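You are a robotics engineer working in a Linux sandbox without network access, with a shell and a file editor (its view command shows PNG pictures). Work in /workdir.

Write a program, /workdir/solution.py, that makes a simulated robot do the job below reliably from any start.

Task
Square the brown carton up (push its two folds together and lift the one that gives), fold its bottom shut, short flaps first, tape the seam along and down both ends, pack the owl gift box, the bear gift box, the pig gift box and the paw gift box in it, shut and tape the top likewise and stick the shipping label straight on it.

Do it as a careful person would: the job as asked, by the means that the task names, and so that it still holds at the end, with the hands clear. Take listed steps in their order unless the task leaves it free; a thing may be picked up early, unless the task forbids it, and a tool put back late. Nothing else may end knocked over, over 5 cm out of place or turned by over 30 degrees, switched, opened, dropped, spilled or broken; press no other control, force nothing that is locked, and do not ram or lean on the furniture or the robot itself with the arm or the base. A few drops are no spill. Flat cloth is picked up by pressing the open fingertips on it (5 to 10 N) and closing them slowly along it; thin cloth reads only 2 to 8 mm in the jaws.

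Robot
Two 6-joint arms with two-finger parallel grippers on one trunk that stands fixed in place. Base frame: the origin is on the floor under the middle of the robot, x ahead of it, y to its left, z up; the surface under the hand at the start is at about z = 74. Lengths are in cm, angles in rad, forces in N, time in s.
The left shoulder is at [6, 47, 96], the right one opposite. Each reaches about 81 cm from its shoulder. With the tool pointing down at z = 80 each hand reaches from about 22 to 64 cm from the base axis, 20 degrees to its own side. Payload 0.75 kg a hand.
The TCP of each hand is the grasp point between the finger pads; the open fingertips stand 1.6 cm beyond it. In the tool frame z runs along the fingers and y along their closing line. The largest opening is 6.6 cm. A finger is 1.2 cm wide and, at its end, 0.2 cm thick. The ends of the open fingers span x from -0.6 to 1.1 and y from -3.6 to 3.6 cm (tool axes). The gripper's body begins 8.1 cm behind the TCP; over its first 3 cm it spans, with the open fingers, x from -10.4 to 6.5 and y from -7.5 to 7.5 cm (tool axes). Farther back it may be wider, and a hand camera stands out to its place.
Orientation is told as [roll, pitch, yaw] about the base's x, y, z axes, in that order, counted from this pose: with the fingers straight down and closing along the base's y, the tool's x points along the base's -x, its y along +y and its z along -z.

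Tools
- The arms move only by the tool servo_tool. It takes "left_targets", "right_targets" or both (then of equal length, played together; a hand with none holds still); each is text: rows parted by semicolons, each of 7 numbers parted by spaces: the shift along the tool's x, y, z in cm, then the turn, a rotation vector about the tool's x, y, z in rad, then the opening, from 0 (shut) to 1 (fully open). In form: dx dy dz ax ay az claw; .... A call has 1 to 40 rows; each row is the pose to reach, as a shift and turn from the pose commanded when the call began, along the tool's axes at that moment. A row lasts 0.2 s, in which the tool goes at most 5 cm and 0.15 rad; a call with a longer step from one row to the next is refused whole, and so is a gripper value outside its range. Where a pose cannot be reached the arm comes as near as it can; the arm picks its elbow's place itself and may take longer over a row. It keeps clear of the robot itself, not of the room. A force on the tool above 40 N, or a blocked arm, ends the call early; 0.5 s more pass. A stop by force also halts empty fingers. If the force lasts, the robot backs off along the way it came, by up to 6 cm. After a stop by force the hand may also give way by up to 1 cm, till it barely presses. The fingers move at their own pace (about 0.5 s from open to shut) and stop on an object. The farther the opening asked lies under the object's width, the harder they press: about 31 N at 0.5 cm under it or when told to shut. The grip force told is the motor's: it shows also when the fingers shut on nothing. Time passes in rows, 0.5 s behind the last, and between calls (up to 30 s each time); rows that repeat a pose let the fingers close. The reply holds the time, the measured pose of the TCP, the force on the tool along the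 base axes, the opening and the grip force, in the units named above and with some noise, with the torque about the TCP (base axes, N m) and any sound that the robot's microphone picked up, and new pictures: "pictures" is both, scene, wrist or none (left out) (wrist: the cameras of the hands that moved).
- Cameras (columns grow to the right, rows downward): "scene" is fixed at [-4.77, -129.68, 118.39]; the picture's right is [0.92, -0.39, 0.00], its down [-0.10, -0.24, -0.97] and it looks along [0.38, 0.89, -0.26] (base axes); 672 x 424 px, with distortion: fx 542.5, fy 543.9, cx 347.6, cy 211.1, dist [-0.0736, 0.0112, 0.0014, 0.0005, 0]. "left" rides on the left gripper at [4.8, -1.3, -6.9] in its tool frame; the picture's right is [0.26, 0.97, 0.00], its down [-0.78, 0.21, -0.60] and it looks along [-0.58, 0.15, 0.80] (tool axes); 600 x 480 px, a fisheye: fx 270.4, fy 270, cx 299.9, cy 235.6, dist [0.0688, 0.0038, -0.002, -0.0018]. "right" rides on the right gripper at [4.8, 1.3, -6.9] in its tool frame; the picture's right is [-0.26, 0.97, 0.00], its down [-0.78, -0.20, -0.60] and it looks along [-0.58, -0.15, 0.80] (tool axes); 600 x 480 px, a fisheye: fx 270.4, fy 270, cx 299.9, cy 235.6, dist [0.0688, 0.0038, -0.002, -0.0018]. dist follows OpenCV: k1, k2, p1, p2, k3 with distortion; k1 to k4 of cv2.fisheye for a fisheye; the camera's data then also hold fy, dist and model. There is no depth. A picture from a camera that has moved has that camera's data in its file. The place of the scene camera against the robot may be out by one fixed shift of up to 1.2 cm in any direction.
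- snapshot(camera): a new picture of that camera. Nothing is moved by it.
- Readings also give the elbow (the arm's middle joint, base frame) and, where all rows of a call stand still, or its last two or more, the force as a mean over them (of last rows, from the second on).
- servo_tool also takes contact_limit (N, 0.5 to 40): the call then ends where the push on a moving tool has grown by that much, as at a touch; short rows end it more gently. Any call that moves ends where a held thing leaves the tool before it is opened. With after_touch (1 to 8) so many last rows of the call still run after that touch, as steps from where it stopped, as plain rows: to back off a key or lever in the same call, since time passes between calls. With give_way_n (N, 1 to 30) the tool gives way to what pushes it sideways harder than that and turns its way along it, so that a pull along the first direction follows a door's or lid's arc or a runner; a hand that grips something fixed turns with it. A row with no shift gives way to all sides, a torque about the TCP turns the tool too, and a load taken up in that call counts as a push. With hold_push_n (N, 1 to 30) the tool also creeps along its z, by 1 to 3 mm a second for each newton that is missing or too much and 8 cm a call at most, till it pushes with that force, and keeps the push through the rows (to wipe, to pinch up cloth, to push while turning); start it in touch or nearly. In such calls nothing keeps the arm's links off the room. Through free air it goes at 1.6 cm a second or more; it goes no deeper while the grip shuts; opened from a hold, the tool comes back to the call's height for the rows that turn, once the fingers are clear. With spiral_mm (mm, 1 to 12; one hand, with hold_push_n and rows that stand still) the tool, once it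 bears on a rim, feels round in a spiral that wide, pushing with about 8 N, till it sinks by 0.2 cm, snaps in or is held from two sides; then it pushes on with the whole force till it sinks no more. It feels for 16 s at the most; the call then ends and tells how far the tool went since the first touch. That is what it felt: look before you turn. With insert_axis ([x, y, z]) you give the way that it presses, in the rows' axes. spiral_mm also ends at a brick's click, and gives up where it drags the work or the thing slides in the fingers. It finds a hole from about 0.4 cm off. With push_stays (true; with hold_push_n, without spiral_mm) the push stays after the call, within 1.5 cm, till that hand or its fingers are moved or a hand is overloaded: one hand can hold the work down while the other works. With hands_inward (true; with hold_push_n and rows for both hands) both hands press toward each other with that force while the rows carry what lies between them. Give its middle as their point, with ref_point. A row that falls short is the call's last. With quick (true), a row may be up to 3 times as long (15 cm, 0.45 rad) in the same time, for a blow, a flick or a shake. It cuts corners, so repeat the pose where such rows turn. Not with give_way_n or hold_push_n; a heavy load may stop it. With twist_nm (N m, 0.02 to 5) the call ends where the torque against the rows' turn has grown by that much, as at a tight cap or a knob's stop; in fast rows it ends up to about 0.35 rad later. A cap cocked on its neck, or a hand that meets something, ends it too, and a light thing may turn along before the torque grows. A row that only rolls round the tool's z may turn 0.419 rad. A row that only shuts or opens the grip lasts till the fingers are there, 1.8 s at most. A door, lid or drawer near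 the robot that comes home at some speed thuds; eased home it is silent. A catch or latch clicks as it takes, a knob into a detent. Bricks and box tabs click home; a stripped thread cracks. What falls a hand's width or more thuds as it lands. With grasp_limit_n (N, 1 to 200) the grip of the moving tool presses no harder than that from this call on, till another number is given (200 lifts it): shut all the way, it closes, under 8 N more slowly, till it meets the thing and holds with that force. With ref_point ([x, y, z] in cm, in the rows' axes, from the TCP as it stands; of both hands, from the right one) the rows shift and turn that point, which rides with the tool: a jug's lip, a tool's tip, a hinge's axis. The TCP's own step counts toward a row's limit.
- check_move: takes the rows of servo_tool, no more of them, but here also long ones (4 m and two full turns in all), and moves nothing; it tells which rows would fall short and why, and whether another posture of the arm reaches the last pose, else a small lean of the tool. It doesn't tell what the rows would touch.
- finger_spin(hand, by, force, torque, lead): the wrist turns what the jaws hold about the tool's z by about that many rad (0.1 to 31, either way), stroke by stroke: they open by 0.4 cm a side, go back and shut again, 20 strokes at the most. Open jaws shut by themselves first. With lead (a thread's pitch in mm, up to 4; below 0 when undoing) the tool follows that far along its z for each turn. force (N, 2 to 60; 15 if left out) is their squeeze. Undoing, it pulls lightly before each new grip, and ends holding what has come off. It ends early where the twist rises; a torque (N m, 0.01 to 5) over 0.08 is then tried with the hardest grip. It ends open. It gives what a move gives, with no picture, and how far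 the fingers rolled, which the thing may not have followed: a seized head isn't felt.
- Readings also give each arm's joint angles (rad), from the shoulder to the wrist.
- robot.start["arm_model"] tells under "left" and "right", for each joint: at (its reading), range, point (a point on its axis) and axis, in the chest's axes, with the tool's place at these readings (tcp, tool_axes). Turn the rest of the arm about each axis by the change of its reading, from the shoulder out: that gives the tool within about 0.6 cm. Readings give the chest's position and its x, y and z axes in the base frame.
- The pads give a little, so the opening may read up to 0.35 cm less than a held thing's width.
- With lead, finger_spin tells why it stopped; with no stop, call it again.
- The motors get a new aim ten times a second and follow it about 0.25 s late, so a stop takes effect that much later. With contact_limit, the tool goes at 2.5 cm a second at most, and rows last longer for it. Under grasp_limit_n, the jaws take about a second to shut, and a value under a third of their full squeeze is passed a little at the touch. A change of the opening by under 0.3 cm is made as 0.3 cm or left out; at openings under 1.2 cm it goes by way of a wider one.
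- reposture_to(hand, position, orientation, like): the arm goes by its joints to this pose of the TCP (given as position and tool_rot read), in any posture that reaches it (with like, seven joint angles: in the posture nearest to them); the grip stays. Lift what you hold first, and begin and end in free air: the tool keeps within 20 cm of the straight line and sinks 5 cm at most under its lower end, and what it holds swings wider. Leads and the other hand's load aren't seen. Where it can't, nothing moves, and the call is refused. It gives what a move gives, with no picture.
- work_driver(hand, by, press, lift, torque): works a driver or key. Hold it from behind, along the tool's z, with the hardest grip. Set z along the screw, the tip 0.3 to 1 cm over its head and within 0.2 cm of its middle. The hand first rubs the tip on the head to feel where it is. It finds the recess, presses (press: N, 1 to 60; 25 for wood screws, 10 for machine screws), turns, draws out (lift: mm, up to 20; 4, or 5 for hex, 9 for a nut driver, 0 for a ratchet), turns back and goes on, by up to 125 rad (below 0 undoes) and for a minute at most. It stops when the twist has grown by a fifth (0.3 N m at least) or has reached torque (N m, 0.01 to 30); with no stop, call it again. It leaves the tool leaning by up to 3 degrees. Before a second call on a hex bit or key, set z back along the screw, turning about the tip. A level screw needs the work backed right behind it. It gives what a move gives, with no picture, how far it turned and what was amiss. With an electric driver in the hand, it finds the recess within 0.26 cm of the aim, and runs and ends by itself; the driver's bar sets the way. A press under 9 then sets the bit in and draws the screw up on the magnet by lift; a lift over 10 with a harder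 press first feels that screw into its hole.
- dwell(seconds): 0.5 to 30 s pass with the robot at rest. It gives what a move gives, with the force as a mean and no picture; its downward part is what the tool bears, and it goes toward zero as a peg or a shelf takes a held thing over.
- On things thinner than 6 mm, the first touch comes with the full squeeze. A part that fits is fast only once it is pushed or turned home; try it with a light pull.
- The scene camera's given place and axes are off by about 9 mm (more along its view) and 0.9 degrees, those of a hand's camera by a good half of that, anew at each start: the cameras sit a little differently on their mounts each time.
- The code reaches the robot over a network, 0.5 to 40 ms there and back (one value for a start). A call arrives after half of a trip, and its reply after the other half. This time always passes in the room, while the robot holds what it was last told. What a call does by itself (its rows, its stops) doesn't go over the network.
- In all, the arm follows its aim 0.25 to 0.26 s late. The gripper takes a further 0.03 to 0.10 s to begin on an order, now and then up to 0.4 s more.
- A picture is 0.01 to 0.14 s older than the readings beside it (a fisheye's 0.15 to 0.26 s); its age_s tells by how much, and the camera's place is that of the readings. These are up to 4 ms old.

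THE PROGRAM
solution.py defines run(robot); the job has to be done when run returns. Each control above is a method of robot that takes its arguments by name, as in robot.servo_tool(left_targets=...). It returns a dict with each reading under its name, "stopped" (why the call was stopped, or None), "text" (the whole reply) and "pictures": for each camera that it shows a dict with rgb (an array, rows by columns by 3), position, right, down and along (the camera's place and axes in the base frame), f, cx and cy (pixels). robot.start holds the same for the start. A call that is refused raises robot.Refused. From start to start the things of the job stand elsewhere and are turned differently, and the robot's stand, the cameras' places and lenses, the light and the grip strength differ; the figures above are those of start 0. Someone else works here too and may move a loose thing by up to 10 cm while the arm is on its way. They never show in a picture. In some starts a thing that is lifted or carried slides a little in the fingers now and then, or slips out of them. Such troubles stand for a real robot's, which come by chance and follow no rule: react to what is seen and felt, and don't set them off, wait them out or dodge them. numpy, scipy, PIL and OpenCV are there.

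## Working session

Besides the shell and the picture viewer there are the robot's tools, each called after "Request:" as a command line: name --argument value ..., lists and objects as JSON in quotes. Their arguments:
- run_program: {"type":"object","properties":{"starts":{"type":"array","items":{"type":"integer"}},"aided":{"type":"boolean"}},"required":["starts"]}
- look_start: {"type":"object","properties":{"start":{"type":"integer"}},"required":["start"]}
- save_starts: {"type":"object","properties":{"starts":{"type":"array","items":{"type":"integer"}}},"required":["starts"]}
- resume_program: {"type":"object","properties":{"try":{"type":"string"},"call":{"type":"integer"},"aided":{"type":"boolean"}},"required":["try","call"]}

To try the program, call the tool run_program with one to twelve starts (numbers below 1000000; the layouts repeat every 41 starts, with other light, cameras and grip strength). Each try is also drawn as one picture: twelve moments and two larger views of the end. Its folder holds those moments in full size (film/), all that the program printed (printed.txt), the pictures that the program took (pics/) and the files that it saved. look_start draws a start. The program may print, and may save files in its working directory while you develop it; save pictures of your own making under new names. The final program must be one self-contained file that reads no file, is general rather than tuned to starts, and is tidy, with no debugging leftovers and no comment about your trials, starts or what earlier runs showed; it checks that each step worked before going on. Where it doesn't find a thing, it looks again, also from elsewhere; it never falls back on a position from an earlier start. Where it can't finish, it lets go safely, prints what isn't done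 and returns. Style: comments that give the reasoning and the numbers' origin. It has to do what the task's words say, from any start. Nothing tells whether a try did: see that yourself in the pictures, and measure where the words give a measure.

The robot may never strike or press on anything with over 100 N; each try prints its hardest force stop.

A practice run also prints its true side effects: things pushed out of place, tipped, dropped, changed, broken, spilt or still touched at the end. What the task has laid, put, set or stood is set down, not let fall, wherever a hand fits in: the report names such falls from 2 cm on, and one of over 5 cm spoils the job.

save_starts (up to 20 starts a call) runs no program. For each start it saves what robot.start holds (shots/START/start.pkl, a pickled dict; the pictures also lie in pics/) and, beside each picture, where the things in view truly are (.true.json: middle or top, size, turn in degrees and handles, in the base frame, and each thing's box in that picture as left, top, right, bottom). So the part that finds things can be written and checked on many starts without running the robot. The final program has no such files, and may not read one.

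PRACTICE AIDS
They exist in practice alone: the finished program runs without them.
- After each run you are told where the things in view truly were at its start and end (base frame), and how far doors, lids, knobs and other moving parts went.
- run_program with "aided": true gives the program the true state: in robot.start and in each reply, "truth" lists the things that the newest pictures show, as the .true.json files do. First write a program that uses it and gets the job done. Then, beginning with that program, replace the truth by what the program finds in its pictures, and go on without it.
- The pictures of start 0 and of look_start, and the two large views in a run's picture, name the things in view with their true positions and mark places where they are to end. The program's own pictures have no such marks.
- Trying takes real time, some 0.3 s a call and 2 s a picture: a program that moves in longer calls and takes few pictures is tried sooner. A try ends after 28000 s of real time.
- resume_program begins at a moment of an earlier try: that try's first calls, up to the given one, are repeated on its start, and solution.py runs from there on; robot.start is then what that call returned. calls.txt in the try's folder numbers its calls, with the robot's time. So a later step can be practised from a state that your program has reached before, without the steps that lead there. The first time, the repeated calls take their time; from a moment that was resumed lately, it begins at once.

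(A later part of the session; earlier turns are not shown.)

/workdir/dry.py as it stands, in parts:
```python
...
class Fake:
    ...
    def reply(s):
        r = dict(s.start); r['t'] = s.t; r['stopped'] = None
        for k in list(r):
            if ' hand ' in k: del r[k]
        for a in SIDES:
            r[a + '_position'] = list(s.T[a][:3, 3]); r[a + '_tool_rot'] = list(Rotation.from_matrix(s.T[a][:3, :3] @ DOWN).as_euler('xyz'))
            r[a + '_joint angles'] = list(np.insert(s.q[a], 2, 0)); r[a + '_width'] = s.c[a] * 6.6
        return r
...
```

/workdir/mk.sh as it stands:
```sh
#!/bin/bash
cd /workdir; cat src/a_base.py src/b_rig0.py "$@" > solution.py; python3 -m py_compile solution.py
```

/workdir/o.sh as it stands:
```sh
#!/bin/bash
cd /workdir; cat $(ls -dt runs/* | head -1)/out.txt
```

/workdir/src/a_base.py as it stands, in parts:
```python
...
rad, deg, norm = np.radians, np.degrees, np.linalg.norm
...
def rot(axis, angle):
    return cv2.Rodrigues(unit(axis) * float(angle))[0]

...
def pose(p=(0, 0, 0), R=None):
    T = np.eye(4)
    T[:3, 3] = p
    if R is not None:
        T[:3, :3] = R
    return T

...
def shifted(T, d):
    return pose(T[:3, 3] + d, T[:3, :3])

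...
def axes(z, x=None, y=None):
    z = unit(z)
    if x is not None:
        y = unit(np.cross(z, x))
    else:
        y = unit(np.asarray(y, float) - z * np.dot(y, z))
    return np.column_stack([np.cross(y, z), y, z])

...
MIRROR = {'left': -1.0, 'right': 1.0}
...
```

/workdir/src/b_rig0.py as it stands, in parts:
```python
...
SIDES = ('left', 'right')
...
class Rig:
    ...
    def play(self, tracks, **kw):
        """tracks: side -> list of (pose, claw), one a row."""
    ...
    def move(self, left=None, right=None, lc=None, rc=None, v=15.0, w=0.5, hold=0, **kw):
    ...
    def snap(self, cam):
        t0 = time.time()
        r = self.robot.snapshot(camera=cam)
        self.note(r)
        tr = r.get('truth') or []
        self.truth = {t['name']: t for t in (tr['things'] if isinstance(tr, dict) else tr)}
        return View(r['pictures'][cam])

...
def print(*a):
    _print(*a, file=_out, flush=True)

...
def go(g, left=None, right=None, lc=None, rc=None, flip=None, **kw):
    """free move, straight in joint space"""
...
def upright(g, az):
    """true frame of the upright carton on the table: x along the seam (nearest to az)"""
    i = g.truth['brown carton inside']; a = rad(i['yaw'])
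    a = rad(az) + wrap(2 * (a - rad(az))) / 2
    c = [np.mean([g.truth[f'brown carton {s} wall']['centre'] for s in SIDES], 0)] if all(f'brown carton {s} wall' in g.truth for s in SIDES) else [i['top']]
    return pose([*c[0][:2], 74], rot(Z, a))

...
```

```bash
cd /workdir && cat src/b_rig0.py && cat dev.py dry.py
```

```text
import pickle, time
SIDES = ('left', 'right')
import re
STICK = vec(0.004, 0.011, 0.007, 0.005, 0.005, 0.005)
SAG = vec(0, 0.004, 0.002, 0, 0, 0)
KP = vec(6000, 24000, 22000, 7800, 3700, 1040)
class Rig:
    mem = {}
    def __init__(self, robot):
        self.robot = robot
        self.log = []
        self.n = 0
        self.take(robot.start)
        self.cmd = {s: pose(self.now[s][:3, 3] + 0.5 * Z, DOWN) for s in SIDES}
        self.sent = dict(self.cmd)
        self.lag = {s: np.zeros(6) for s in SIDES}
        self.claw = {s: min(1.0, self.reply[s + '_width'] / 6.6) if self.reply[s + '_finger_force'] < 3 else 0.0 for s in SIDES}
        if robot.start['t'] > 0:
            import glob
            for f in sorted(glob.glob('/workdir/runs/*/cmds.pkl'))[::-1]:
                hit = [e for e in pickle.load(open(f, 'rb')) if e['t'] is not None and 'sent' in e and abs(e['t'] - robot.start['t']) < 0.35 and all(norm(np.array(e[s]) - self.now[s][:3, 3]) < 0.15 for s in SIDES)]
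                if hit:
                    h = hit[-1]
                    self.cmd, self.sent, self.lag, self.claw, self.mem = h['cmd'], h['sent'], h['lag'], h['claw'], h['mem']
                    print('restored', f, h['n'])
                    break
            else:
                print('NOT RESTORED')

    def take(self, r):
        self.reply = r
        self.now = {s: pose(r[s + '_position'], Rotation.from_euler('xyz', r[s + '_tool_rot']).as_matrix() @ DOWN) for s in SIDES}
        self.q = {s: np.delete(r[s + '_joint angles'], 2) for s in SIDES}
        self.truth = {t['name']: t for t in (r.get('truth') or [])} if not isinstance(r.get('truth'), dict) else {t['name']: t for t in r['truth']['things']}

    def note(self, r):
        self.n += 1
        self.log.append(dict(n=self.n, reply=r, cmd=dict(self.cmd), sent=dict(self.sent), lag=dict(self.lag), claw=dict(self.claw), mem=dict(self.mem)))

    def reposture(self, s, T, q):
        r = self.robot.reposture_to(hand=s, position=list(T[:3, 3]), orientation=list(Rotation.from_matrix(T[:3, :3] @ DOWN).as_euler('xyz')), like=list(np.insert(q, 2, 0)))
        self.take(r); self.cmd[s] = self.sent[s] = T; self.lag[s] = np.zeros(6); self.note(r)
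        print(f'#{self.n} reposture', s, (self.q[s] - q).round(2), r['stopped'], np.round(gap(self.now[s], T), 2))

    def play(self, tracks, **kw):
        """tracks: side -> list of (pose, claw), one a row."""
        n = len(next(iter(tracks.values())))
        pics = kw.pop('pictures', None)
        for i in range(0, n, 40):
            args = dict(kw)
            if pics and i + 40 >= n:
                args['pictures'] = pics
            plan = {}
            for s, tr in tracks.items():
                rows = []
                plan[s] = [(self.cmd[s], self.sent[s], self.lag[s], self.claw[s])]
                q, lag = ik_near(s, self.cmd[s], self.q[s]), self.lag[s]
                for T, c, *W in tr[i:i + 40]:
                    q1 = ik_near(s, T, q)
                    lag = np.clip(lag + (q1 - q) / 0.004, -1, 1)
                    q = q1
                    S = fk(s, q + STICK * lag - SAG + (jacobian(s, q).T @ W[0] / KP if W else 0))[0]
                    plan[s].append((T, S, lag, c))
                    D = inv(self.sent[s]) @ S
                    rows.append(' '.join('%.4f' % v for v in (*D[:3, 3], *rotvec(D[:3, :3]), c)))
                args[s + '_targets'] = '; '.join(rows)
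            r = self.robot.servo_tool(**args)
            self.take(r)
            short = [k for k in r if ' hand ' in k]
            for s in tracks:
                self.cmd[s], self.sent[s], self.lag[s], self.claw[s] = plan[s][-1]
                m = re.search(r'row (\d+)', r['stopped'] or '')
                if m and "on the row's line" in r['stopped']:
                    A, B = plan[s][int(m[1]) - 1], plan[s][int(m[1])]
                    d = B[1][:3, 3] - A[1][:3, 3]
                    f = np.clip(np.dot(self.now[s][:3, 3] - A[1][:3, 3], d) / max(d @ d, 1e-6), 0, 1)
                    self.sent[s] = self.cmd[s] = blend(A[1], B[1], f); self.lag[s] = SAG / STICK
                elif r['stopped'] or short:
                    self.cmd[s] = self.sent[s] = self.now[s]; self.lag[s] = SAG / STICK
                e = self.now[s][:3, 3] - self.cmd[s][:3, 3]
                f = lambda a, n=1: ' '.join('%.*f' % (n, x) for x in a)
                print(f"#{self.n + 1} t={r['t']:.0f} {s[0]} p={f(self.now[s][:3,3])} e={f(e)} er={deg(gap(self.now[s], self.cmd[s])[1]):.0f} F={f(r[s+'_wrist_force'],0)} w={r[s+'_width']}")
            self.note(r)
            for k in r:
                if k in short or not (k.startswith('stopped') or k.startswith('left') or k.startswith('right') or k in ('text', 'truth', 'pictures', 'chest axes', 'chest position', 't', 'stopped', 'stops so far')):
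                    print('   NOTE', k, r[k])
            if r['stopped']:
                print('   STOPPED', r['stopped'].replace("the force on the tool changed by as much as was asked; the commanded pose now lies on the row's line, as far along as the tool got", 'touch'))
                return False
        return True

    def move(self, left=None, right=None, lc=None, rc=None, v=15.0, w=0.5, hold=0, **kw):
        goal = {s: (T if isinstance(T, list) else [T if T is not None else self.cmd[s]], c) for s, T, c in (('left', left, lc), ('right', right, rc)) if T is not None or c is not None}
        m = max(len(g[0]) for g in goal.values())
        tracks = {s: [] for s in goal}
        at = {s: self.cmd[s] for s in goal}
        for k in range(m):
            to = {s: g[0][min(k, len(g[0]) - 1)] for s, g in goal.items()}
            n = max(1, *(int(np.ceil(max(gap(at[s], to[s])[0] / (0.2 * v), gap(at[s], to[s])[1] / (0.2 * w)) - 1e-6)) for s in goal))
            for s, g in goal.items():
                c = self.claw[s] if g[1] is None else g[1]
                tracks[s] += [(blend(at[s], to[s], (i + 1) / n), c) for i in range(n)]
            at = to
        for s in tracks:
            tracks[s] += [tracks[s][-1]] * hold
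        return self.play(tracks, **kw)

    def snap(self, cam):
        t0 = time.time()
        r = self.robot.snapshot(camera=cam)
        self.note(r)
        tr = r.get('truth') or []
        self.truth = {t['name']: t for t in (tr['things'] if isinstance(tr, dict) else tr)}
        return View(r['pictures'][cam])

def run(robot):
    np.set_printoptions(suppress=True, linewidth=200)
    rig = Rig(robot)
    try:
        main(rig)
    finally:
        pickle.dump([dict(n=e['n'], t=e['reply'].get('t') if 'left_position' in e['reply'] else None, cmd=e['cmd'], sent=e['sent'], lag=e['lag'], claw=e['claw'], mem=e['mem'], **{s: e['reply'].get(s + '_position') for s in SIDES}) for e in rig.log], open('cmds.pkl', 'wb'))
        for e in rig.log:
            e['reply'] = {k: v for k, v in e['reply'].items() if k != 'pictures'}
        pickle.dump(rig.log, open('log.pkl', 'wb'))

def mount(side):
    s = MIRROR[side]
    u, _, vt = np.linalg.svd(np.array([[-0.26 * s, 0.97, 0], [-0.78, -0.205 * s, -0.60], [-0.58, -0.15 * s, 0.80]]).T)
    return pose([4.8, 1.3 * s, -6.9], u @ vt)

def aim(side, c, az, el, d, off=20):
    """camera d from c, seeing it along azimuth az, el below level; c lies `off` degrees from the tool's z."""
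    look = heading(rad(az)) * np.cos(rad(el)) - Z * np.sin(rad(el))
    R = rot(Z, rad(az)) @ rot(Y, rad(el + off - 90)) @ DOWN
    return pose(np.array(c) - d * look - R @ mount(side)[:3, 3], R)

def tool(tip, az=0, lean=0, roll=0, ext=1.6):
    """fingertips at tip, pointing `lean` degrees from straight down toward azimuth az; roll about the fingers (ccw from above)."""
    R = rot(Z, rad(az)) @ rot(Y, -rad(lean)) @ rot(Z, rad(roll)) @ DOWN
    return pose(np.array(tip, float) - ext * R[:, 2], R)

def state(g):
    t = g.truth
    s = ' '.join(f"{''.join(w[0] for w in k.split()[2:])}={t[k]['now']:.1f}" for k in sorted(t, key=lambda k: k.split()[:1:-1]) if 'now' in t[k])
    c = t.get('brown carton'); i = t.get('brown carton inside')
    print('   TRUTH', s, c and (c['centre'], c['yaw'], c['tilt']), i and (i['top'], i['yaw']))

_out = open('out.txt', 'w')
_print = print
def print(*a):
    _print(*a, file=_out, flush=True)

def true_flat(g):
    """frame at the front wall's middle on the table: x toward the top flaps, y toward the left fold"""
    b = g.truth['brown carton back wall']
    y = unit((np.array(b['centre']) - b['pivot']) * [1, 1, 0]); x = np.cross(y, Z)
    c = np.array(g.truth['brown carton inside']['top']) + 4.5 * x
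    return pose([c[0], c[1], 74], np.column_stack([x, y, Z]))

def go(g, left=None, right=None, lc=None, rc=None, flip=None, **kw):
    """free move, straight in joint space"""
    goal = {s: (T, c) for s, T, c in (('left', left, lc), ('right', right, rc)) if T is not None}
    Q = {}; n = 1
    for s, (T, c) in list(goal.items()):
        q0 = ik_near(s, g.cmd[s], g.q[s])
        q1 = [q for q in (ik(s, T, f) for f in ((False, True) if not flip or s not in flip else (flip[s],))) if in_range(q)]
        assert q1, ('no ik', s, ik(s, T))
        q1 = min(q1, key=lambda q: np.abs(q - q0).sum())
        if q0[4] * q1[4] < 0:
            g.reposture(s, T, q1); q0 = q1
        Q[s] = q0, q1
        P = [fk(s, q0 + (q1 - q0) * f)[0] for f in np.linspace(0, 1, 21)]
        n = max(n, int(np.ceil(20 * max(max(gap(a, b)[0] / 3.3, gap(a, b)[1] / 0.105) for a, b in zip(P, P[1:])))), int(np.abs(q1 - q0).max() / 0.2))
    return g.play({s: [(fk(s, q0 + (q1 - q0) * (i + 1) / n)[0], g.claw[s] if goal[s][1] is None else goal[s][1]) for i in range(n)] for s, (q0, q1) in Q.items()}, **kw)

def carton(g):
    """true frame at the front wall's inner middle: x toward the top flaps, y toward the left fold, z inward; and wall angle"""
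    t = g.truth
    w = t['brown carton right wall']; x = -unit(w['axis']); th = rad(w['now'])
    d = unit(np.array(w['centre']) - w['pivot'])
    y = -rot(x, th) @ d
    R = axes(np.cross(x, y), x=x)
    return pose(np.array(w['pivot']) + 11 * R[:, 1], R), w['now']

def hinge(g, name, end='bottom'):
    """true frame of a flap of the upright carton: origin mid hinge, x inward, z up"""
    t = g.truth
    f = t[f'brown carton {name} {end} flap']
    y = unit(f['axis']); x = np.cross(y, Z)
    return pose(f['pivot'], axes(Z, x=x))

def dwell(g, s):
    r = g.robot.dwell(seconds=s); g.take(r); g.note(r)

def upright(g, az):
    """true frame of the upright carton on the table: x along the seam (nearest to az)"""
    i = g.truth['brown carton inside']; a = rad(i['yaw'])
    a = rad(az) + wrap(2 * (a - rad(az))) / 2
    c = [np.mean([g.truth[f'brown carton {s} wall']['centre'] for s in SIDES], 0)] if all(f'brown carton {s} wall' in g.truth for s in SIDES) else [i['top']]
    return pose([*c[0][:2], 74], rot(Z, a))

ROLLER = vec(23.45, -3.3, 0)
GRIP = pose([4.2, 0, -0.5], DOWN)
def gun_pose(K, x, z, tilt, y=0):
    R = rot(Y, rad(tilt)) @ np.column_stack([-Z, -X, Y])
    return K @ pose([x, y, z], R) @ pose(-ROLLER) @ GRIP
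def roller(g, K):
    T = inv(K) @ g.now['right'] @ inv(GRIP) @ pose(ROLLER)
    t = g.truth.get('red tape gun')
    print('   ROLLER', T[:3, 3].round(1), 'tilt', round(deg(np.arctan2(-T[0, 0], -T[2, 0]))), t and ('gun mid', apply(GRIP @ inv(g.now['right']), t['centre']).round(1), 'handle', apply(GRIP @ inv(g.now['right']), t['handles'][0]).round(1)), [ (k, v) for k, v in g.truth.items() if 'tape' in k and 'gun' not in k])

def grip(beta): return pose([4.6,0,-1.0], rot(Y,-rad(beta)) @ rot(Z, np.pi) @ DOWN) @ pose([0,0,-0.8])
def stroke(g, K, *keys, y=0.0, **kw):
    """keys: x, z, tilt, fx, fz"""
    a = np.array(g.mem['key'], float); rows = []
    for b in keys:
        b = np.array(b, float); d = np.abs(b - a)
        n = int(np.ceil(max(np.hypot(*d[:2]) / 0.8, d[2] / 3.5, np.hypot(*d[3:]) / 1.5, 1)))
        for i in range(n):
            p = a + (b - a) * (i + 1) / n
            T = gun_pose(K, *p[:3], y); G = T @ inv(GRIP)
            F = K[:3, :3] @ vec(p[3], 0, p[4])
            rows.append((T, 0, np.r_[F + 4 * Z, np.cross(apply(G, ROLLER) - T[:3, 3], F) + np.cross(apply(G, [11, 1.5, 0]) - T[:3, 3], 4 * Z)]))
        a = b
    g.mem['key'] = a
    g.play({'right': rows}, pictures='scene', **kw); print(a); roller(g, K)

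def true_gun(t, G0):
    def res(p):
        G = G0 @ pose(p[:3], rot_of(p[3:]))
        u = G[:3, 0]
        return np.r_[(G[:3, 3] - t['handles'][0]) / .03, (apply(G, [9.33, 1.73, 0]) - t['centre']) / .03, (deg(np.arccos(np.clip(G[2, 2], -1, 1))) - t['tilt']) / .3, deg(wrap(np.arctan2(u[1], u[0]) - rad(t['yaw']))) / .3 * min(1, 8 * np.hypot(*u[:2]))]
    f = least_squares(res, np.zeros(6))
    return G0 @ pose(f.x[:3], rot_of(f.x[3:])), f.cost
def roller(g, K):
    G0 = g.now['right'] @ inv(GRIP); t = g.truth.get('red tape gun')
    def say(G):
        T = inv(K) @ G @ pose(ROLLER)
        return '%.1f %.1f %.1f tilt %.0f yaw %.1f lean %.1f' % (*T[:3, 3], deg(np.arctan2(-T[0, 0], -T[2, 0])), -deg(T[0, 2]), deg(T[2, 2]))
    print('   ROLLER read', say(G0), *(('| true', say(true_gun(t, G0)[0]), 'c%.0f' % true_gun(t, G0)[1]) if t else ()), 'Mw %.0f' % (100 * G0[:3, 2] @ g.reply['right_wrist_torque']))

def to(g, K, *keys, pic='scene', v=0.8, wob=0, **kw):
    """keys: dicts changing x, y, z, t (tilt), fx, fz, b (hand about the grip's pivot), l (all about the roller)"""
    a = dict(g.mem['k']); rows = []
    for ch in (*keys, *([kw] if kw else [])):
        b = {**a, **ch}; d = {k: abs(b[k] - a[k]) for k in a}
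        n = int(np.ceil(max(norm([d['x'], d['y'], d['z']]) / v, d['t'] / 3.5, d['b'] / 2, d['l'] / 1, np.hypot(d['fx'], d['fz']) / 2, 1)))
        for i in range(n):
            p = {k: a[k] + (b[k] - a[k]) * (i + 1) / n for k in a}
            G = gun_pose(K, p['x'], p['z'], p['t'], p['y']) @ inv(GRIP) @ pose(ROLLER, rot(Y, -rad(p['l'] + wob * np.sin(len(rows) * np.pi / 2)))) @ pose(-ROLLER)
            T = G @ GRIP @ pose([0, 0, 1.1], rot(Y, rad(p['b']))) @ pose([0, 0, -1.1])
            F = K[:3, :3] @ vec(p['fx'], 0, p['fz'])
            rows.append((T, 0, np.r_[F + 4 * Z, np.cross(apply(G, ROLLER) - T[:3, 3], F) + np.cross(apply(G, [11, 1.5, 0]) - T[:3, 3], 4 * Z)]))
        a = b
    g.mem['k'] = a
    print('>', *keys, kw)
    g.play({'right': rows}, pictures=pic); roller(g, K)
import pickle, glob, json, sys, os
exec(open('/workdir/src/a_base.py').read())
from PIL import Image
np.set_printoptions(suppress=True, linewidth=200, precision=2)
def last(k=1):
    return sorted(glob.glob('/workdir/runs/*'), key=lambda p:int(os.path.basename(p).split('_')[0]))[-k]
def rdir(n):
    return last() if n is None else glob.glob('/workdir/runs/%03d_*' % int(n))[0]
def load(f):
    d = json.load(open(f[:-4] + '.json')); d['rgb'] = np.array(Image.open(f).convert('RGB'))
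    return View(d)
def pics(n=None, cam=''):
    return sorted(glob.glob(rdir(n) + f'/pics/*{cam}.png'), key=lambda p:int(os.path.basename(p).split('_')[0]))
def log(n=None):
    return pickle.load(open(rdir(n) + '/log.pkl', 'rb'))
def sheet(ims, out='/workdir/tmp/a.png', cols=3, w=600, names=None):
    o = []
    for k, im in enumerate(ims):
        name = names[k] if names else ''
        if isinstance(im, str):
            name = name or os.path.basename(im)[:-4]
            f = im; im = np.array(Image.open(im).convert('RGB'))
            if f.endswith('left.png') or f.endswith('right.png'): im = im[::-1, ::-1]
        im = cv2.resize(np.ascontiguousarray(im), (w, int(im.shape[0] * w / im.shape[1])), interpolation=cv2.INTER_AREA if w < im.shape[1] else cv2.INTER_CUBIC)
        cv2.putText(im, name, (4, 14), 0, 0.5, (255, 255, 0), 1, cv2.LINE_AA)
        o.append(im)
    rows = [o[i:i + cols] for i in range(0, len(o), cols)]
    hs = [max(i.shape[0] for i in r) for r in rows]
    W = np.zeros((sum(hs), w * min(cols, len(o)), 3), np.uint8); y = 0
    for r, h in zip(rows, hs):
        for k, im in enumerate(r): W[y:y + im.shape[0], k * w:(k + 1) * w] = im
        y += h
    Image.fromarray(W).save(out)
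def top(v, z, x0, x1, y0, y1, s=10, grid=5):
    xs = x1 - (np.arange(int((x1 - x0) * s)) + .5) / s; ys = y1 - (np.arange(int((y1 - y0) * s)) + .5) / s
    P = np.stack([*np.meshgrid(xs, ys, indexing='ij'), np.full((len(xs), len(ys)), z)], -1)
    uv = v.project(P).astype(np.float32)
    im = cv2.remap(v.rgb, uv[..., 0], uv[..., 1], cv2.INTER_CUBIC)
    if grid:
        for x in range(int(np.ceil(x0 / grid)) * grid, int(x1) + 1, grid):
            cv2.putText(im, str(x), (0, int((x1 - x) * s)), 0, .4, (255, 255, 0), 1)
            for y in range(int(np.ceil(y0 / grid)) * grid, int(y1) + 1, grid):
                cv2.drawMarker(im, (int((y1 - y) * s), int((x1 - x) * s)), (0, 255, 0), 0, 5)
                cv2.putText(im, str(y), (int((y1 - y) * s), im.shape[0] - 3), 0, .4, (255, 255, 0), 1)
    return im
if __name__ == '__main__':
    a = sys.argv[1:]
    cam = a[0] if a else ''
    if cam == 'all': cam = ''
    fs = [f for f in pics(None, cam) if not os.path.basename(f).startswith('000')]
    if len(a) > 3: fs = eval('fs[%s]' % a[3])
    sheet(fs, cols=int(a[1]) if len(a) > 1 else 3, w=int(a[2]) if len(a) > 2 else 500)
def crop(fs, box, cols=4, w=400):
    x0, y0, x1, y1 = box
    sheet([np.array(Image.open(f).convert('RGB'))[y0:y1, x0:x1] if 'scene' in f else f for f in fs], cols=cols, w=w, names=[os.path.basename(f)[:-4] for f in fs])
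"""dry.py START | dry.py RUN CALL(log n): run solution.py on an ideal robot, report limits and near collisions"""
import sys, os, pickle, json, glob
import numpy as np
os.chdir('/workdir/tmp')
ns = {}
exec(open('/workdir/solution.py').read(), ns); globals().update({k: v for k, v in ns.items() if k != 'print' and not k.startswith('__')})
class Fake:
    class Refused(Exception): pass
    def __init__(s, start):
        s.start = start; s.n = 0
        s.q = {a: np.delete(start[a + '_joint angles'], 2) for a in SIDES}
        s.T = {a: pose(start[a + '_position'], Rotation.from_euler('xyz', start[a + '_tool_rot']).as_matrix() @ DOWN) for a in SIDES}
        s.c = {a: start[a + '_width'] / 6.6 for a in SIDES}; s.t = start['t']; s.hist = []
    def reply(s):
        r = dict(s.start); r['t'] = s.t; r['stopped'] = None
        for k in list(r):
            if ' hand ' in k: del r[k]
        for a in SIDES:
            r[a + '_position'] = list(s.T[a][:3, 3]); r[a + '_tool_rot'] = list(Rotation.from_matrix(s.T[a][:3, :3] @ DOWN).as_euler('xyz'))
            r[a + '_joint angles'] = list(np.insert(s.q[a], 2, 0)); r[a + '_width'] = s.c[a] * 6.6
        return r
    def snapshot(s, camera): s.n += 1; return s.reply()
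    def check_move(s, **k): return {"text": ""}
    def dwell(s, seconds): s.n += 1; return s.reply()
    def reposture_to(s, hand, position, orientation, like):
        s.n += 1; s.q[hand] = np.delete(like, 2); s.T[hand] = fk(hand, s.q[hand])[0]; print(f'#{s.n} reposture {hand}'); return s.reply()
    def servo_tool(s, **kw):
        s.n += 1
        rows = {a: [[float(x) for x in r.split()] for r in kw[a + '_targets'].split(';')] for a in SIDES if a + '_targets' in kw}
        T0 = dict(s.T); w = {}
        def note(k, v, i):
            if k not in w or v < w[k][0]: w[k] = (round(float(v), 2), i)
        n = len(next(iter(rows.values())))
        for i in range(n):
            for a in rows:
                r = rows[a][i]; T = T0[a] @ pose(r[:3], rot_of(r[3:6]))
                d = gap(T, s.T[a]); assert d[0] <= 5 and d[1] <= .15 or kw.get('quick'), (s.n, i, d)
                s.T[a] = T; s.c[a] = r[6]; q = ik_near(a, T, s.q[a])
                if q is None: note(a + ' far', -1, i); continue
                if np.abs(q - s.q[a]).max() > .5: note(a + ' jump', -np.abs(q - s.q[a]).max(), i)
                s.q[a] = q; m = np.minimum(q - Q_LO, Q_HI - q)
                if m.min() < .04: note(f'{a} q{m.argmin()}', m.min(), i)
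            B = {a: arm_balls(a, s.q[a], s.c[a]) for a in SIDES}
            d = to_balls(B['left'], B['right']).min()
            if d < 2: note('arms', d, i)
            for a in rows:
                d = to_block(B[a], STAND).min()
                if d < 1.5: note(a + ' stand', d, i)
                d = (B[a][22:, 2] - B[a][22:, 3]).min() - 74
                if d < 1: note(a + ' table', d, i)
        s.t += .2 * n + .5; s.hist.append((s.n, dict(s.q), dict(s.c)))
        if w or '-v' in sys.argv: print(f'#{s.n} rows={n}', w, *[(a[0], s.q[a].round(2).tolist()) for a in rows])
        return s.reply()
a = [x for x in sys.argv[1:] if x != '-v']
base = pickle.load(open(f'/workdir/shots/{int(a[0]) % 41 if len(a) == 1 else 0}/start.pkl', 'rb'))
if len(a) == 1:
    base['truth'] = sum([json.load(open(f))['things'] for f in glob.glob(f'/workdir/shots/{int(a[0]) % 41}/pics/*.true.json')], [])
    f = Fake(base)
else:
    L = pickle.load(open(glob.glob('/workdir/runs/%03d_*' % int(a[0]))[0] + '/log.pkl', 'rb'))
    tr = {}
    for e in L:
        if e['n'] <= int(a[1]):
            for t in e['reply'].get('truth') or []: tr[t['name']] = t
            if 'left_position' in e['reply']: last = e
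    st = dict(last['reply']); st['pictures'] = base['pictures']; st['truth'] = list(tr.values())
    f = Fake(st); f.T = dict(last['cmd'])
try: run(f)
finally:
    print('dry end', f.n, 'calls', round(f.t), 's'); pickle.dump(f.hist, open('hist.pkl', 'wb'))
```

```bash
cd /workdir && cat exp/e38.py; echo ------; cat exp/e39.py; echo -----; ./o.sh; ls runs | tail -5; python3 dev.py scene 3 560
```

```text
def main(g):
    g.snap('scene'); K = upright(g, 145)
    A = K @ pose([0, 0, 11.5]); B = pose([34, -8, 74 + 7.1], rot(Z, rad(90)))
    def hand(s, C, p, turn, out=0):
        m = -MIRROR[s]
        R = rot(Y, -m * rad(p)) @ axes(-m * X, x=-Z * turn)
        return C @ pose([m * (11.33 + out), 0, 0], R) @ pose([-.25, 0, -1.6])
    def path(d):
        P = [(shifted(A, z * Z), 60) for z in np.linspace(0, 9, 7)]
        M = shifted(B, 13.4 * Z)
        P += [(blend(shifted(A, 9 * Z), M, f), 60) for f in np.linspace(0, 1, 20)[1:]]
        P += [(M, p) for p in np.linspace(60, 10, 12)[1:]]
        P += [(M @ pose(R=rot(X, d * ph)), 10 * np.cos(ph)) for ph in np.linspace(0, np.pi, 40)[1:]]
        return P + [(shifted(P[-1][0], -z * Z), -10 - min(30, 3 * z)) for z in np.linspace(0, 13.6, 14)[1:]]
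    best = []
    for d in (1, -1):
        pick = {}
        for s in SIDES:
            o = []
            for turn in (1, -1):
                q = ik(s, hand(s, *path(d)[0], turn)); Q = []
                for C, p in path(d):
                    q = ik_near(s, hand(s, C, p, turn), q); Q.append(q)
                Q = np.array(Q); o.append((min((Q - Q_LO).min(), (Q_HI - Q).min(), Q[:, 4].min()), turn))
                print(d, s, turn, Q.min(0).round(1), Q.max(0).round(1))
            pick[s] = max(o)
        best.append((min(v[0] for v in pick.values()), d, pick))
    _, d, pick = max(best, key=lambda b: b[0]); print(d, pick)
    H = lambda s, C, p, out=0: hand(s, C, p, pick[s][1], out)
    go(g, **{s: shifted(H(s, A, 60, 4), 8 * Z) for s in SIDES}, lc=1, rc=1, flip={s: False for s in SIDES})
    g.move(**{s: [H(s, A, 60, 3), H(s, A, 60, .5)] for s in SIDES}, v=6)
    def rows(P, F):
        return {s: [(H(s, C, p), 1, np.r_[MIRROR[s] * f * C[:3, 0], np.cross(1.6 * H(s, C, p)[:3, 2], MIRROR[s] * f * C[:3, 0])]) for (C, p), f in zip(P, F)] for s in SIDES}
    g.play(rows([(A, 60)] * 8, np.linspace(1, 8, 8)), pictures='scene'); state(g)
    P = path(d)
    for i in range(0, len(P), 11):
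        g.play(rows(P[i:i + 11], [8] * 11), pictures='scene'); state(g)
    g.play(rows([P[-1]] * 8, np.linspace(7, 0, 8)))
    g.move(**{s: [H(s, *P[-1], 3), shifted(H(s, *P[-1], 4), 15 * Z)] for s in SIDES}, v=8, pictures='scene'); state(g)
    K = upright(g, 90)
    def S(s, th, r):
        m = MIRROR[s]
        return K @ tool([0, m * (8.2 - .4 + r * np.sin(rad(th))), 10.4 + r * np.cos(rad(th))], 90 - m * 90, 35, 0)
    go(g, **{s: S(s, -12, 11) for s in SIDES}, lc=0, rc=0)
    g.move(**{s: [S(s, t, 6.3) for t in (-15, 0, 20, 45, 68)] for s in SIDES}, v=5, hold=5, pictures='scene'); state(g)
    g.move(**{s: [S(s, 45, 6.3), S(s, 10, 6.5), S(s, 0, 12)] for s in SIDES}, v=5, pictures='scene'); state(g)
------
def main(g):
    A = g.mem['K'] @ pose([0, 0, 11.5])
    def H(s, C, p, out=0):
        m = -MIRROR[s]
        R = rot(Y, -m * rad(p)) @ axes(-m * X, x=-Z)
        return C @ pose([m * (11.33 + out), 0, 0], R) @ pose([-.25, 0, -1.6])
    def rows(P, F):
        return {s: [(H(s, C, p), 1, np.r_[MIRROR[s] * f * C[:3, 0], np.cross(1.6 * H(s, C, p)[:3, 2], MIRROR[s] * f * C[:3, 0])]) for (C, p), f in zip(P, F)] for s in SIDES}
    def ht(): t = g.truth['brown carton']; print('   HT', round(t['centre'][2] - 87.1, 1), t['yaw'], t['tilt'])
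    go(g, **{s: shifted(H(s, A, 60, 3), 8 * Z) for s in SIDES}, lc=1, rc=1, flip={s: False for s in SIDES})
    g.move(**{s: [H(s, A, 60, 3), H(s, A, 60, .5)] for s in SIDES}, v=6)
    g.play(rows([(A, 60)] * 8, np.linspace(1, 8, 8)))
    g.play(rows([(shifted(A, z * Z), 60) for z in (1, 2, 3)], [8] * 3), pictures='scene'); ht()
    for f in (8, 6, 4, 3, 2, 1, 0):
        g.play(rows([(shifted(A, z * Z), 60) for z in (3, 3.5, 3, 3, 3)], [f] * 5), pictures='scene'); ht()
-----
restored /workdir/runs/043_start16/cmds.pkl 6
#1 t=396 l p=23.6 -3.0 95.4 e=0.1 0.0 0.4 er=1 F=-1 3 -0 w=6.57
#1 t=396 r p=47.7 -20.0 94.9 e=-0.2 0.2 -0.1 er=1 F=-4 -2 -0 w=6.58
#2 t=399 l p=25.5 -4.3 87.3 e=-0.0 0.2 0.2 er=1 F=-2 3 0 w=6.57
#2 t=399 r p=45.9 -18.8 86.5 e=0.1 -0.0 -0.5 er=1 F=4 1 -1 w=6.58
#3 t=401 l p=25.4 -5.0 87.1 e=-0.5 -0.2 0.1 er=1 F=-11 10 -0 w=6.57
#3 t=401 r p=45.8 -19.3 86.5 e=0.3 -0.8 -0.5 er=2 F=14 -5 -1 w=6.58
#4 t=402 l p=25.4 -5.1 89.7 e=-0.5 -0.3 -0.4 er=1 F=-11 7 -2 w=6.57
#4 t=402 r p=45.8 -19.3 89.5 e=0.3 -0.9 -0.5 er=2 F=12 -6 -2 w=6.58
   HT 0.0 -34.0 90
#5 t=404 l p=25.4 -5.2 90.0 e=-0.5 -0.4 -0.0 er=1 F=-11 6 1 w=6.57
#5 t=404 r p=45.8 -19.3 89.6 e=0.4 -0.9 -0.4 er=2 F=14 -7 -0 w=6.58
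   HT 0.0 -34.0 90
#6 t=405 l p=25.4 -5.1 89.9 e=-0.5 -0.3 -0.1 er=1 F=-8 3 1 w=6.57
#6 t=405 r p=45.9 -19.2 89.7 e=0.4 -0.8 -0.3 er=2 F=9 -5 1 w=6.58
   HT 0.0 -34.0 90
#7 t=407 l p=25.4 -4.9 89.6 e=-0.5 -0.1 -0.4 er=1 F=-5 0 0 w=6.57
#7 t=407 r p=45.8 -19.1 89.7 e=0.4 -0.7 -0.3 er=1 F=7 -3 1 w=6.58
   HT 0.0 -33.0 90
#8 t=408 l p=25.5 -4.8 89.8 e=-0.4 0.0 -0.3 er=1 F=-5 3 0 w=6.57
#8 t=408 r p=45.8 -19.1 89.6 e=0.4 -0.7 -0.4 er=1 F=2 -5 -1 w=6.58
   HT 0.0 -33.0 90
#9 t=410 l p=25.5 -4.8 89.7 e=-0.5 -0.0 -0.3 er=1 F=-3 0 1 w=6.57
#9 t=410 r p=45.9 -19.1 89.6 e=0.4 -0.7 -0.4 er=1 F=6 -2 1 w=6.58
   HT 0.0 -33.0 90
#10 t=412 l p=25.5 -4.7 89.8 e=-0.4 0.1 -0.2 er=1 F=-2 4 -1 w=6.57
#10 t=412 r p=46.0 -19.0 89.7 e=0.5 -0.5 -0.3 er=1 F=4 -1 1 w=6.58
   HT 0.0 -33.0 90
#11 t=413 l p=25.6 -4.7 89.8 e=-0.4 0.0 -0.2 er=1 F=-2 0 0 w=6.57
#11 t=413 r p=46.0 -19.0 89.7 e=0.5 -0.6 -0.3 er=1 F=4 -0 0 w=6.58
   HT 0.0 -33.0 90
044_start16
045_start16
046_start16
047_start16
048_start16
```

View /workdir/tmp/a.png

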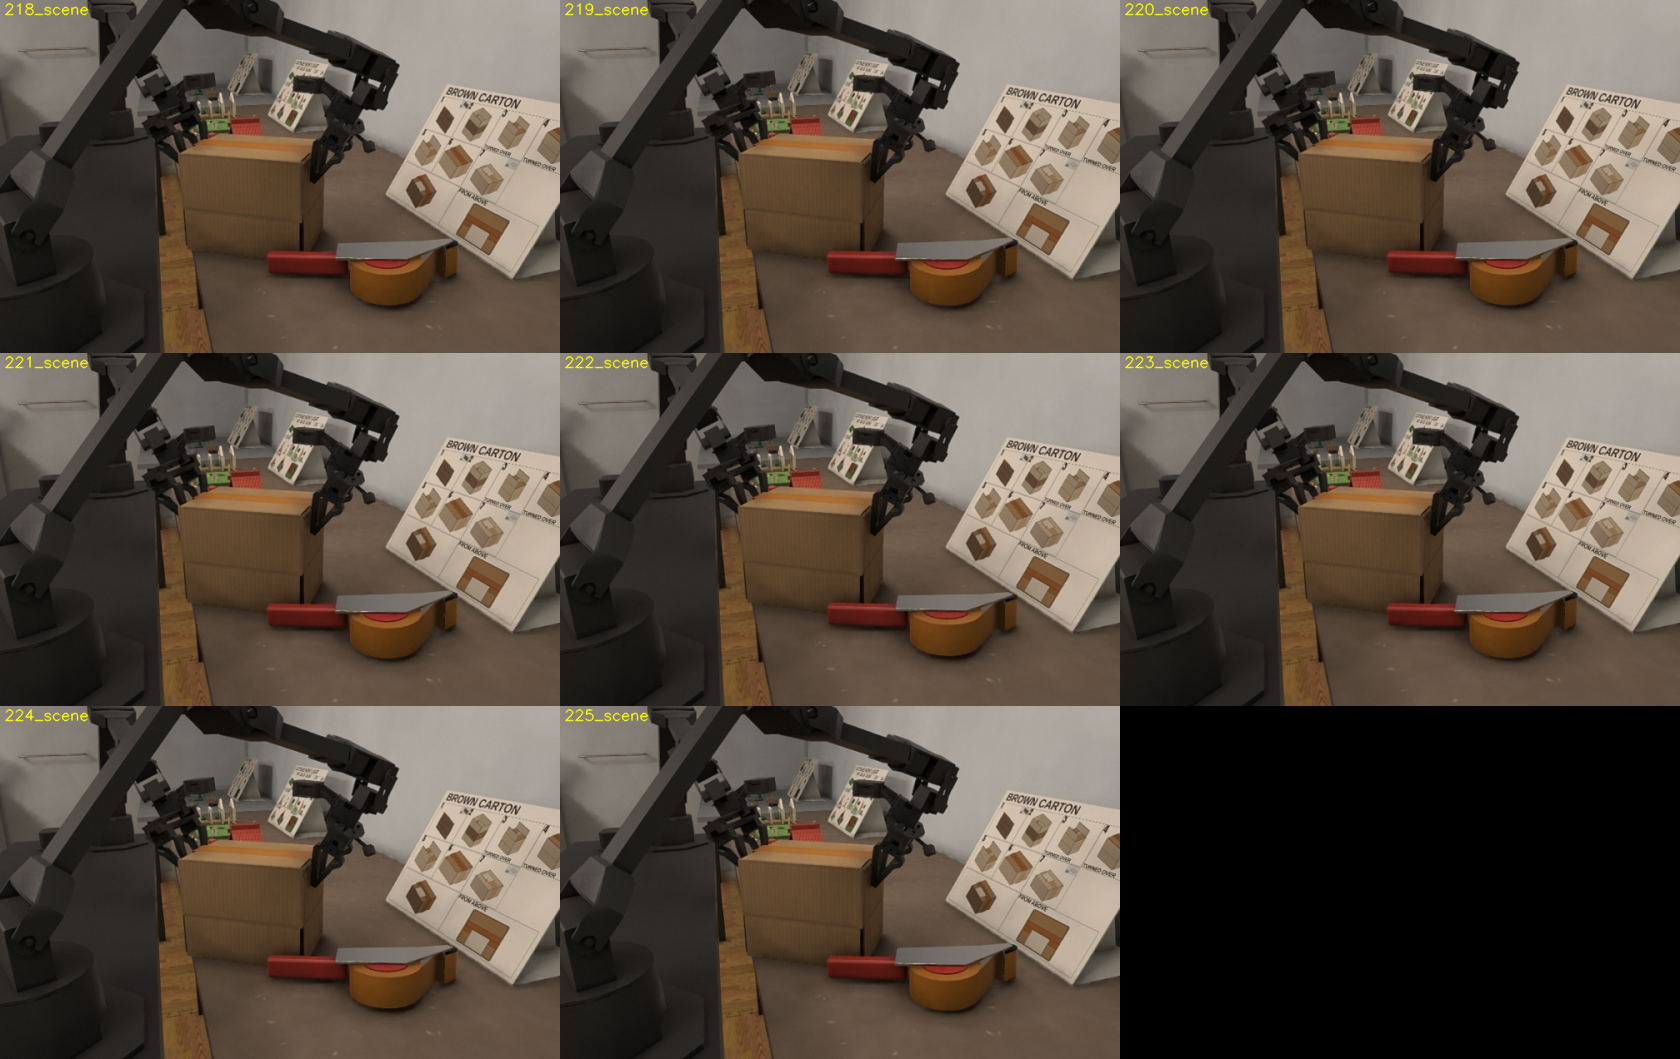

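View /workdir/start0/pics/000_scene.png

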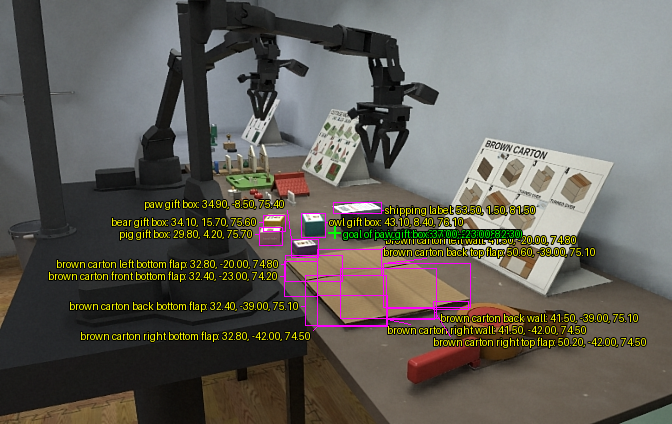

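```bash
cd /workdir && cat > exp/e40.py <<'E'
def main(g):
    def H(s, C, p, out=0, roll=0):
        m = -MIRROR[s]
        R = rot(Y, -m * rad(p)) @ axes(-m * X, x=-Z) @ rot(Z, rad(roll) * m)
        return C @ pose([m * (11.33 + out), 0, 0], R) @ pose([-.25, 0, -1.6])
    def ht(*a): t = g.truth['brown carton']; print('   HT', a, round(t['centre'][2] - 87.1, 1), t['yaw'], t['tilt'], g.reply['left_wrist_force'], g.reply['right_wrist_force'])
    first = True
    for p, claw, f, roll in ((60, 1, 20, 0), (25, 1, 8, 0), (25, 0, 8, 0), (0, 1, 8, 0)):
        g.snap('scene'); A = upright(g, 145) @ pose([0, 0, 12.5])
        if p == 0: A = pose([36, -4, 86.5], rot(Z, rad(100)))
        def rows(P, F):
            return {s: [(H(s, C, p, 0, roll), claw, np.r_[MIRROR[s] * f * C[:3, 0], np.cross(1.6 * H(s, C, p)[:3, 2], MIRROR[s] * f * C[:3, 0])]) for C, f in zip(P, F)] for s in SIDES}
        if p == 0: break
        if first: go(g, **{s: shifted(H(s, A, 60, 3), 8 * Z) for s in SIDES}, lc=1, rc=1, flip={s: False for s in SIDES})
        first = False
        g.move(**{s: [H(s, A, p, 3, roll), H(s, A, p, .5, roll)] for s in SIDES}, v=6, lc=claw, rc=claw)
        g.play(rows([A] * 8, np.linspace(1, f, 8)))
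        g.play(rows([shifted(A, z * Z) for z in np.linspace(.3, 3, 10)], [f] * 10), pictures='scene'); ht(p, claw, f)
        g.play(rows([shifted(A, z * Z) for z in np.linspace(2.5, 0, 6)] + [A] * 4, [f] * 6 + list(np.linspace(f, 0, 4))))
        g.move(**{s: [H(s, A, p, 3, roll)] for s in SIDES}, v=6)
E
./mk.sh exp/e40.py; python3 dry.py 43 999
```

```text
#2 rows=39 {'right q5': (0.03, 0)} ('l', [1.37, 0.4, 1.48, -0.44, 0.93, 0.98]) ('r', [0.41, 0.75, 0.85, 0.45, 1.83, -2.09])
#9 rows=10 {'left stand': (-0.21, 6), 'right q1': (-0.02, 6)} ('l', [1.48, 0.59, 1.85, -1.78, 0.79, 2.34]) ('r', [0.32, 1.09, 0.75, 0.9, 2.0, -2.16])
#10 rows=8 {'left stand': (0.07, 0)} ('l', [1.42, 0.59, 1.82, -1.79, 0.8, 2.33]) ('r', [0.39, 1.08, 0.79, 0.91, 2.0, -2.17])
#12 rows=10 {'left stand': (-0.11, 9)} ('l', [1.47, 0.59, 1.84, -1.79, 0.79, 2.34]) ('r', [0.32, 1.1, 0.78, 0.9, 1.98, -2.17])
#13 rows=3 {'left stand': (0.76, 2), 'right q1': (-0.02, 2)} ('l', [1.53, 0.53, 1.93, -1.76, 0.84, 2.39]) ('r', [0.28, 1.24, 0.48, 0.95, 2.11, -2.05])
#15 rows=4 {'right q1': (-0.02, 0), 'left stand': (0.03, 3)} ('l', [1.48, 0.59, 1.85, -1.78, 0.79, 2.34]) ('r', [0.32, 1.09, 0.75, 0.9, 2.0, -2.16])
#16 rows=8 {'left stand': (0.07, 0)} ('l', [1.42, 0.59, 1.82, -1.79, 0.8, 2.33]) ('r', [0.39, 1.08, 0.79, 0.91, 2.0, -2.17])
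#18 rows=10 {'left stand': (-0.11, 9)} ('l', [1.47, 0.59, 1.84, -1.79, 0.79, 2.34]) ('r', [0.32, 1.1, 0.78, 0.9, 1.98, -2.17])
#19 rows=3 {'left stand': (0.76, 2), 'right q1': (-0.02, 2)} ('l', [1.53, 0.53, 1.93, -1.76, 0.84, 2.39]) ('r', [0.28, 1.24, 0.48, 0.95, 2.11, -2.05])
dry end 20 calls 453 s
```

Request:
resume_program --try "043" --call 161 --aided true

```text
refused: try: one of 037_start16, 038_start16, 039_start16, 040_start16, 041_start16, 042_start16, 043_start16, 044_start16, 045_start16, 046_start16, 047_start16, 048_start16
```

```bash
cd /workdir && ./o.sh | grep -B2 -E "HT|STOP|NOTE"
```

```text
#4 t=402 l p=25.4 -5.1 89.7 e=-0.5 -0.3 -0.4 er=1 F=-11 7 -2 w=6.57
#4 t=402 r p=45.8 -19.3 89.5 e=0.3 -0.9 -0.5 er=2 F=12 -6 -2 w=6.58
   HT 0.0 -34.0 90
#5 t=404 l p=25.4 -5.2 90.0 e=-0.5 -0.4 -0.0 er=1 F=-11 6 1 w=6.57
#5 t=404 r p=45.8 -19.3 89.6 e=0.4 -0.9 -0.4 er=2 F=14 -7 -0 w=6.58
   HT 0.0 -34.0 90
#6 t=405 l p=25.4 -5.1 89.9 e=-0.5 -0.3 -0.1 er=1 F=-8 3 1 w=6.57
#6 t=405 r p=45.9 -19.2 89.7 e=0.4 -0.8 -0.3 er=2 F=9 -5 1 w=6.58
   HT 0.0 -34.0 90
#7 t=407 l p=25.4 -4.9 89.6 e=-0.5 -0.1 -0.4 er=1 F=-5 0 0 w=6.57
#7 t=407 r p=45.8 -19.1 89.7 e=0.4 -0.7 -0.3 er=1 F=7 -3 1 w=6.58
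   HT 0.0 -33.0 90
#8 t=408 l p=25.5 -4.8 89.8 e=-0.4 0.0 -0.3 er=1 F=-5 3 0 w=6.57
#8 t=408 r p=45.8 -19.1 89.6 e=0.4 -0.7 -0.4 er=1 F=2 -5 -1 w=6.58
   HT 0.0 -33.0 90
#9 t=410 l p=25.5 -4.8 89.7 e=-0.5 -0.0 -0.3 er=1 F=-3 0 1 w=6.57
#9 t=410 r p=45.9 -19.1 89.6 e=0.4 -0.7 -0.4 er=1 F=6 -2 1 w=6.58
   HT 0.0 -33.0 90
#10 t=412 l p=25.5 -4.7 89.8 e=-0.4 0.1 -0.2 er=1 F=-2 4 -1 w=6.57
#10 t=412 r p=46.0 -19.0 89.7 e=0.5 -0.5 -0.3 er=1 F=4 -1 1 w=6.58
   HT 0.0 -33.0 90
#11 t=413 l p=25.6 -4.7 89.8 e=-0.4 0.0 -0.2 er=1 F=-2 0 0 w=6.57
#11 t=413 r p=46.0 -19.0 89.7 e=0.5 -0.6 -0.3 er=1 F=4 -0 0 w=6.58
   HT 0.0 -33.0 90
```

```bash
cd /workdir && sed -i 's/(25, 1, 8, 0), (25, 0, 8, 0)/(33, 1, 8, 0), (33, 0, 8, 0)/' exp/e40.py && ./mk.sh exp/e40.py; python3 dry.py 43 999
```

```text
#2 rows=39 {'right q5': (0.03, 0)} ('l', [1.37, 0.4, 1.48, -0.44, 0.93, 0.98]) ('r', [0.41, 0.75, 0.85, 0.45, 1.83, -2.09])
#9 rows=8 {'left stand': (1.23, 4)} ('l', [1.45, 0.55, 1.8, -1.54, 0.68, 2.09]) ('r', [0.34, 1.0, 0.84, 0.79, 1.91, -2.19])
#12 rows=10 {'left stand': (1.14, 9)} ('l', [1.44, 0.55, 1.8, -1.55, 0.67, 2.09]) ('r', [0.35, 1.01, 0.87, 0.79, 1.89, -2.2])
#15 rows=4 {'left stand': (1.48, 3)} ('l', [1.45, 0.55, 1.8, -1.54, 0.68, 2.09]) ('r', [0.34, 1.0, 0.84, 0.79, 1.9, -2.19])
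#18 rows=10 {'left stand': (1.14, 9)} ('l', [1.44, 0.55, 1.8, -1.54, 0.67, 2.09]) ('r', [0.35, 1.01, 0.87, 0.79, 1.89, -2.2])
dry end 20 calls 452 s
```

Request:
resume_program --try "048_start16" --call 161 --aided true

```text
start 16: the program crashed; ended at 401 s after 5 calls; force stops 0; side effects: pk carton right is still touched; picture: runs/049_start16/film.png
truly, at the start (base frame, cm): brown carton middle [40.6, -7.4, 74.2], turned -103.0 degrees; owl gift box middle [35.8, 28.1, 76.1], turned -113.0 degrees; brown carton inside top [36.3, -6.4, 82.3], turned -103.0 degrees; bear gift box middle [26.8, 28.5, 75.6], turned -78.0 degrees; pig gift box middle [41.0, 12.7, 75.7], turned -110.0 degrees; paw gift box middle [31.7, 13.2, 75.4], turned -90.0 degrees; shipping label middle [48.9, 24.8, 81.5], turned -59.0 degrees; label feeder middle [51.1, 26.2, 77.7], turned -59.0 degrees; brown carton left bottom flap middle [32.8, -2.5, 74.8], turned to 0.0 degrees (shut 90.0, open 0.0); brown carton front bottom flap middle [31.7, -5.4, 74.2], turned to 0.0 degrees (shut 90.0, open 0.0); brown carton back bottom flap middle [28.1, -20.9, 75.1], turned to 0.0 degrees (shut 90.0, open 0.0); brown carton left wall middle [41.3, -4.5, 74.8], turned to 2.0 degrees (shut 90.0, open 0.0); brown carton right bottom flap middle [27.8, -23.9, 74.5], turned to -0.0 degrees (shut 90.0, open 0.0); brown carton back wall middle [37.0, -23.0, 75.1], turned to 178.0 degrees (shut 90.0, open 0.0); brown carton right wall middle [36.3, -26.0, 74.5], turned to 2.0 degrees (shut 90.0, open 0.0); brown carton left top flap middle [49.8, -6.5, 74.8], turned to 0.0 degrees (shut 90.0, open 0.0)
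truly, at the end (base frame, cm): brown carton middle [31.6, -18.8, 87.1], turned -33.0 degrees; brown carton inside top [36.0, -11.9, 91.6], turned -33.0 degrees; pig gift box middle [41.6, 13.6, 75.7], turned -102.0 degrees; paw gift box middle [31.7, 13.2, 75.4], turned -90.0 degrees; shipping label middle [48.0, 25.6, 81.5], turned -65.0 degrees; brown carton left wall middle [26.5, -5.7, 87.1], turned to 90.8 degrees (shut 90.0, open 0.0); brown carton right wall middle [45.3, -17.9, 87.1], turned to 90.8 degrees (shut 90.0, open 0.0); brown carton left bottom flap middle [30.0, -7.9, 91.8], turned to 90.0 degrees (shut 90.0, open 0.0); brown carton right bottom flap middle [41.8, -15.7, 91.8], turned to 90.0 degrees (shut 90.0, open 0.0); brown carton right top flap middle [45.3, -17.9, 78.4], turned to 0.0 degrees (shut 90.0, open 0.0); brown carton left top flap middle [26.5, -5.7, 78.4], turned to -0.1 degrees (shut 90.0, open 0.0); brown carton front bottom flap middle [33.8, -15.3, 92.2], turned to 90.2 degrees (shut 90.0, open 0.0); brown carton back bottom flap middle [38.0, -8.3, 92.2], turned to 90.3 degrees (shut 90.0, open 0.0); brown carton back wall middle [40.2, -4.9, 87.1], turned to 89.2 degrees (shut 90.0, open 0.0); brown carton front top flap middle [31.6, -18.7, 78.0], turned to 0.4 degrees (shut 90.0, open 0.0); brown carton back top flap middle [40.2, -4.9, 78.0], turned to 0.3 degrees (shut 90.0, open 0.0)
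truly, parts that move: brown carton left bottom flap turns from 90 (shut) to 0 (open) degrees: 0 at the start, 0 to 90 on the way, 90 at the end; brown carton front bottom flap turns from 90 (shut) to 0 (open) degrees: 0 at the start, 0 to 90.2 on the way, 90.2 at the end; brown carton back bottom flap turns from 90 (shut) to 0 (open) degrees: 0 at the start, 0 to 90.3 on the way, 90.3 at the end; brown carton left wall turns from 90 (shut) to 0 (open) degrees: 2 at the start, 2 to 90.8 on the way, 90.8 at the end; brown carton right bottom flap turns from 90 (shut) to 0 (open) degrees: -0 at the start, -0 to 90 on the way, 90 at the end; brown carton back wall turns from 90 (shut) to 0 (open) degrees: 178 at the start, 89.2 to 178 on the way, 89.2 at the end; brown carton right wall turns from 90 (shut) to 0 (open) degrees: 2 at the start, 2 to 90.8 on the way, 90.8 at the end; brown carton left top flap turns from 90 (shut) to 0 (open) degrees: 0 at the start, -0.1 to 0 on the way, -0.1 at the end
Traceback (most recent call last):
  File "solution.py", line 320, in run
    main(rig)
    ~~~~^^^^^
  File "solution.py", line 476, in main
    g.play(rows([shifted(A, z * Z) for z in np.linspace(.3, 3, 10)], [f] * 10), pictures='scene'); ht(p, claw, f)
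    ~~~~~~^^^^^^^^^^^^^^^^^^^^^^^^^^^^^^^^^^^^^^^^^^^^^^^^^^^^^^^^^^^^^^^^^^^^^^^^^^^^^^^^^^^^^^^
  File "solution.py", line 267, in play
    r = self.robot.servo_tool(**args)
Refused: row 1 steps farther than a row can; nothing moved
```

```bash
cd /workdir && ./o.sh | grep -B2 -E "HT|STOP|NOTE"
```

```text
#4 t=401 l p=25.0 -5.4 88.1 e=0.0 0.0 0.0 er=0 F=0 0 -1 w=6.57
#4 t=401 r p=45.6 -19.4 87.6 e=0.0 0.0 0.0 er=0 F=-1 -1 0 w=6.58
   STOPPED stopped in row 8 (right hand): the arm was blocked (hand on something outside); the commanded pose is now the measured one
```

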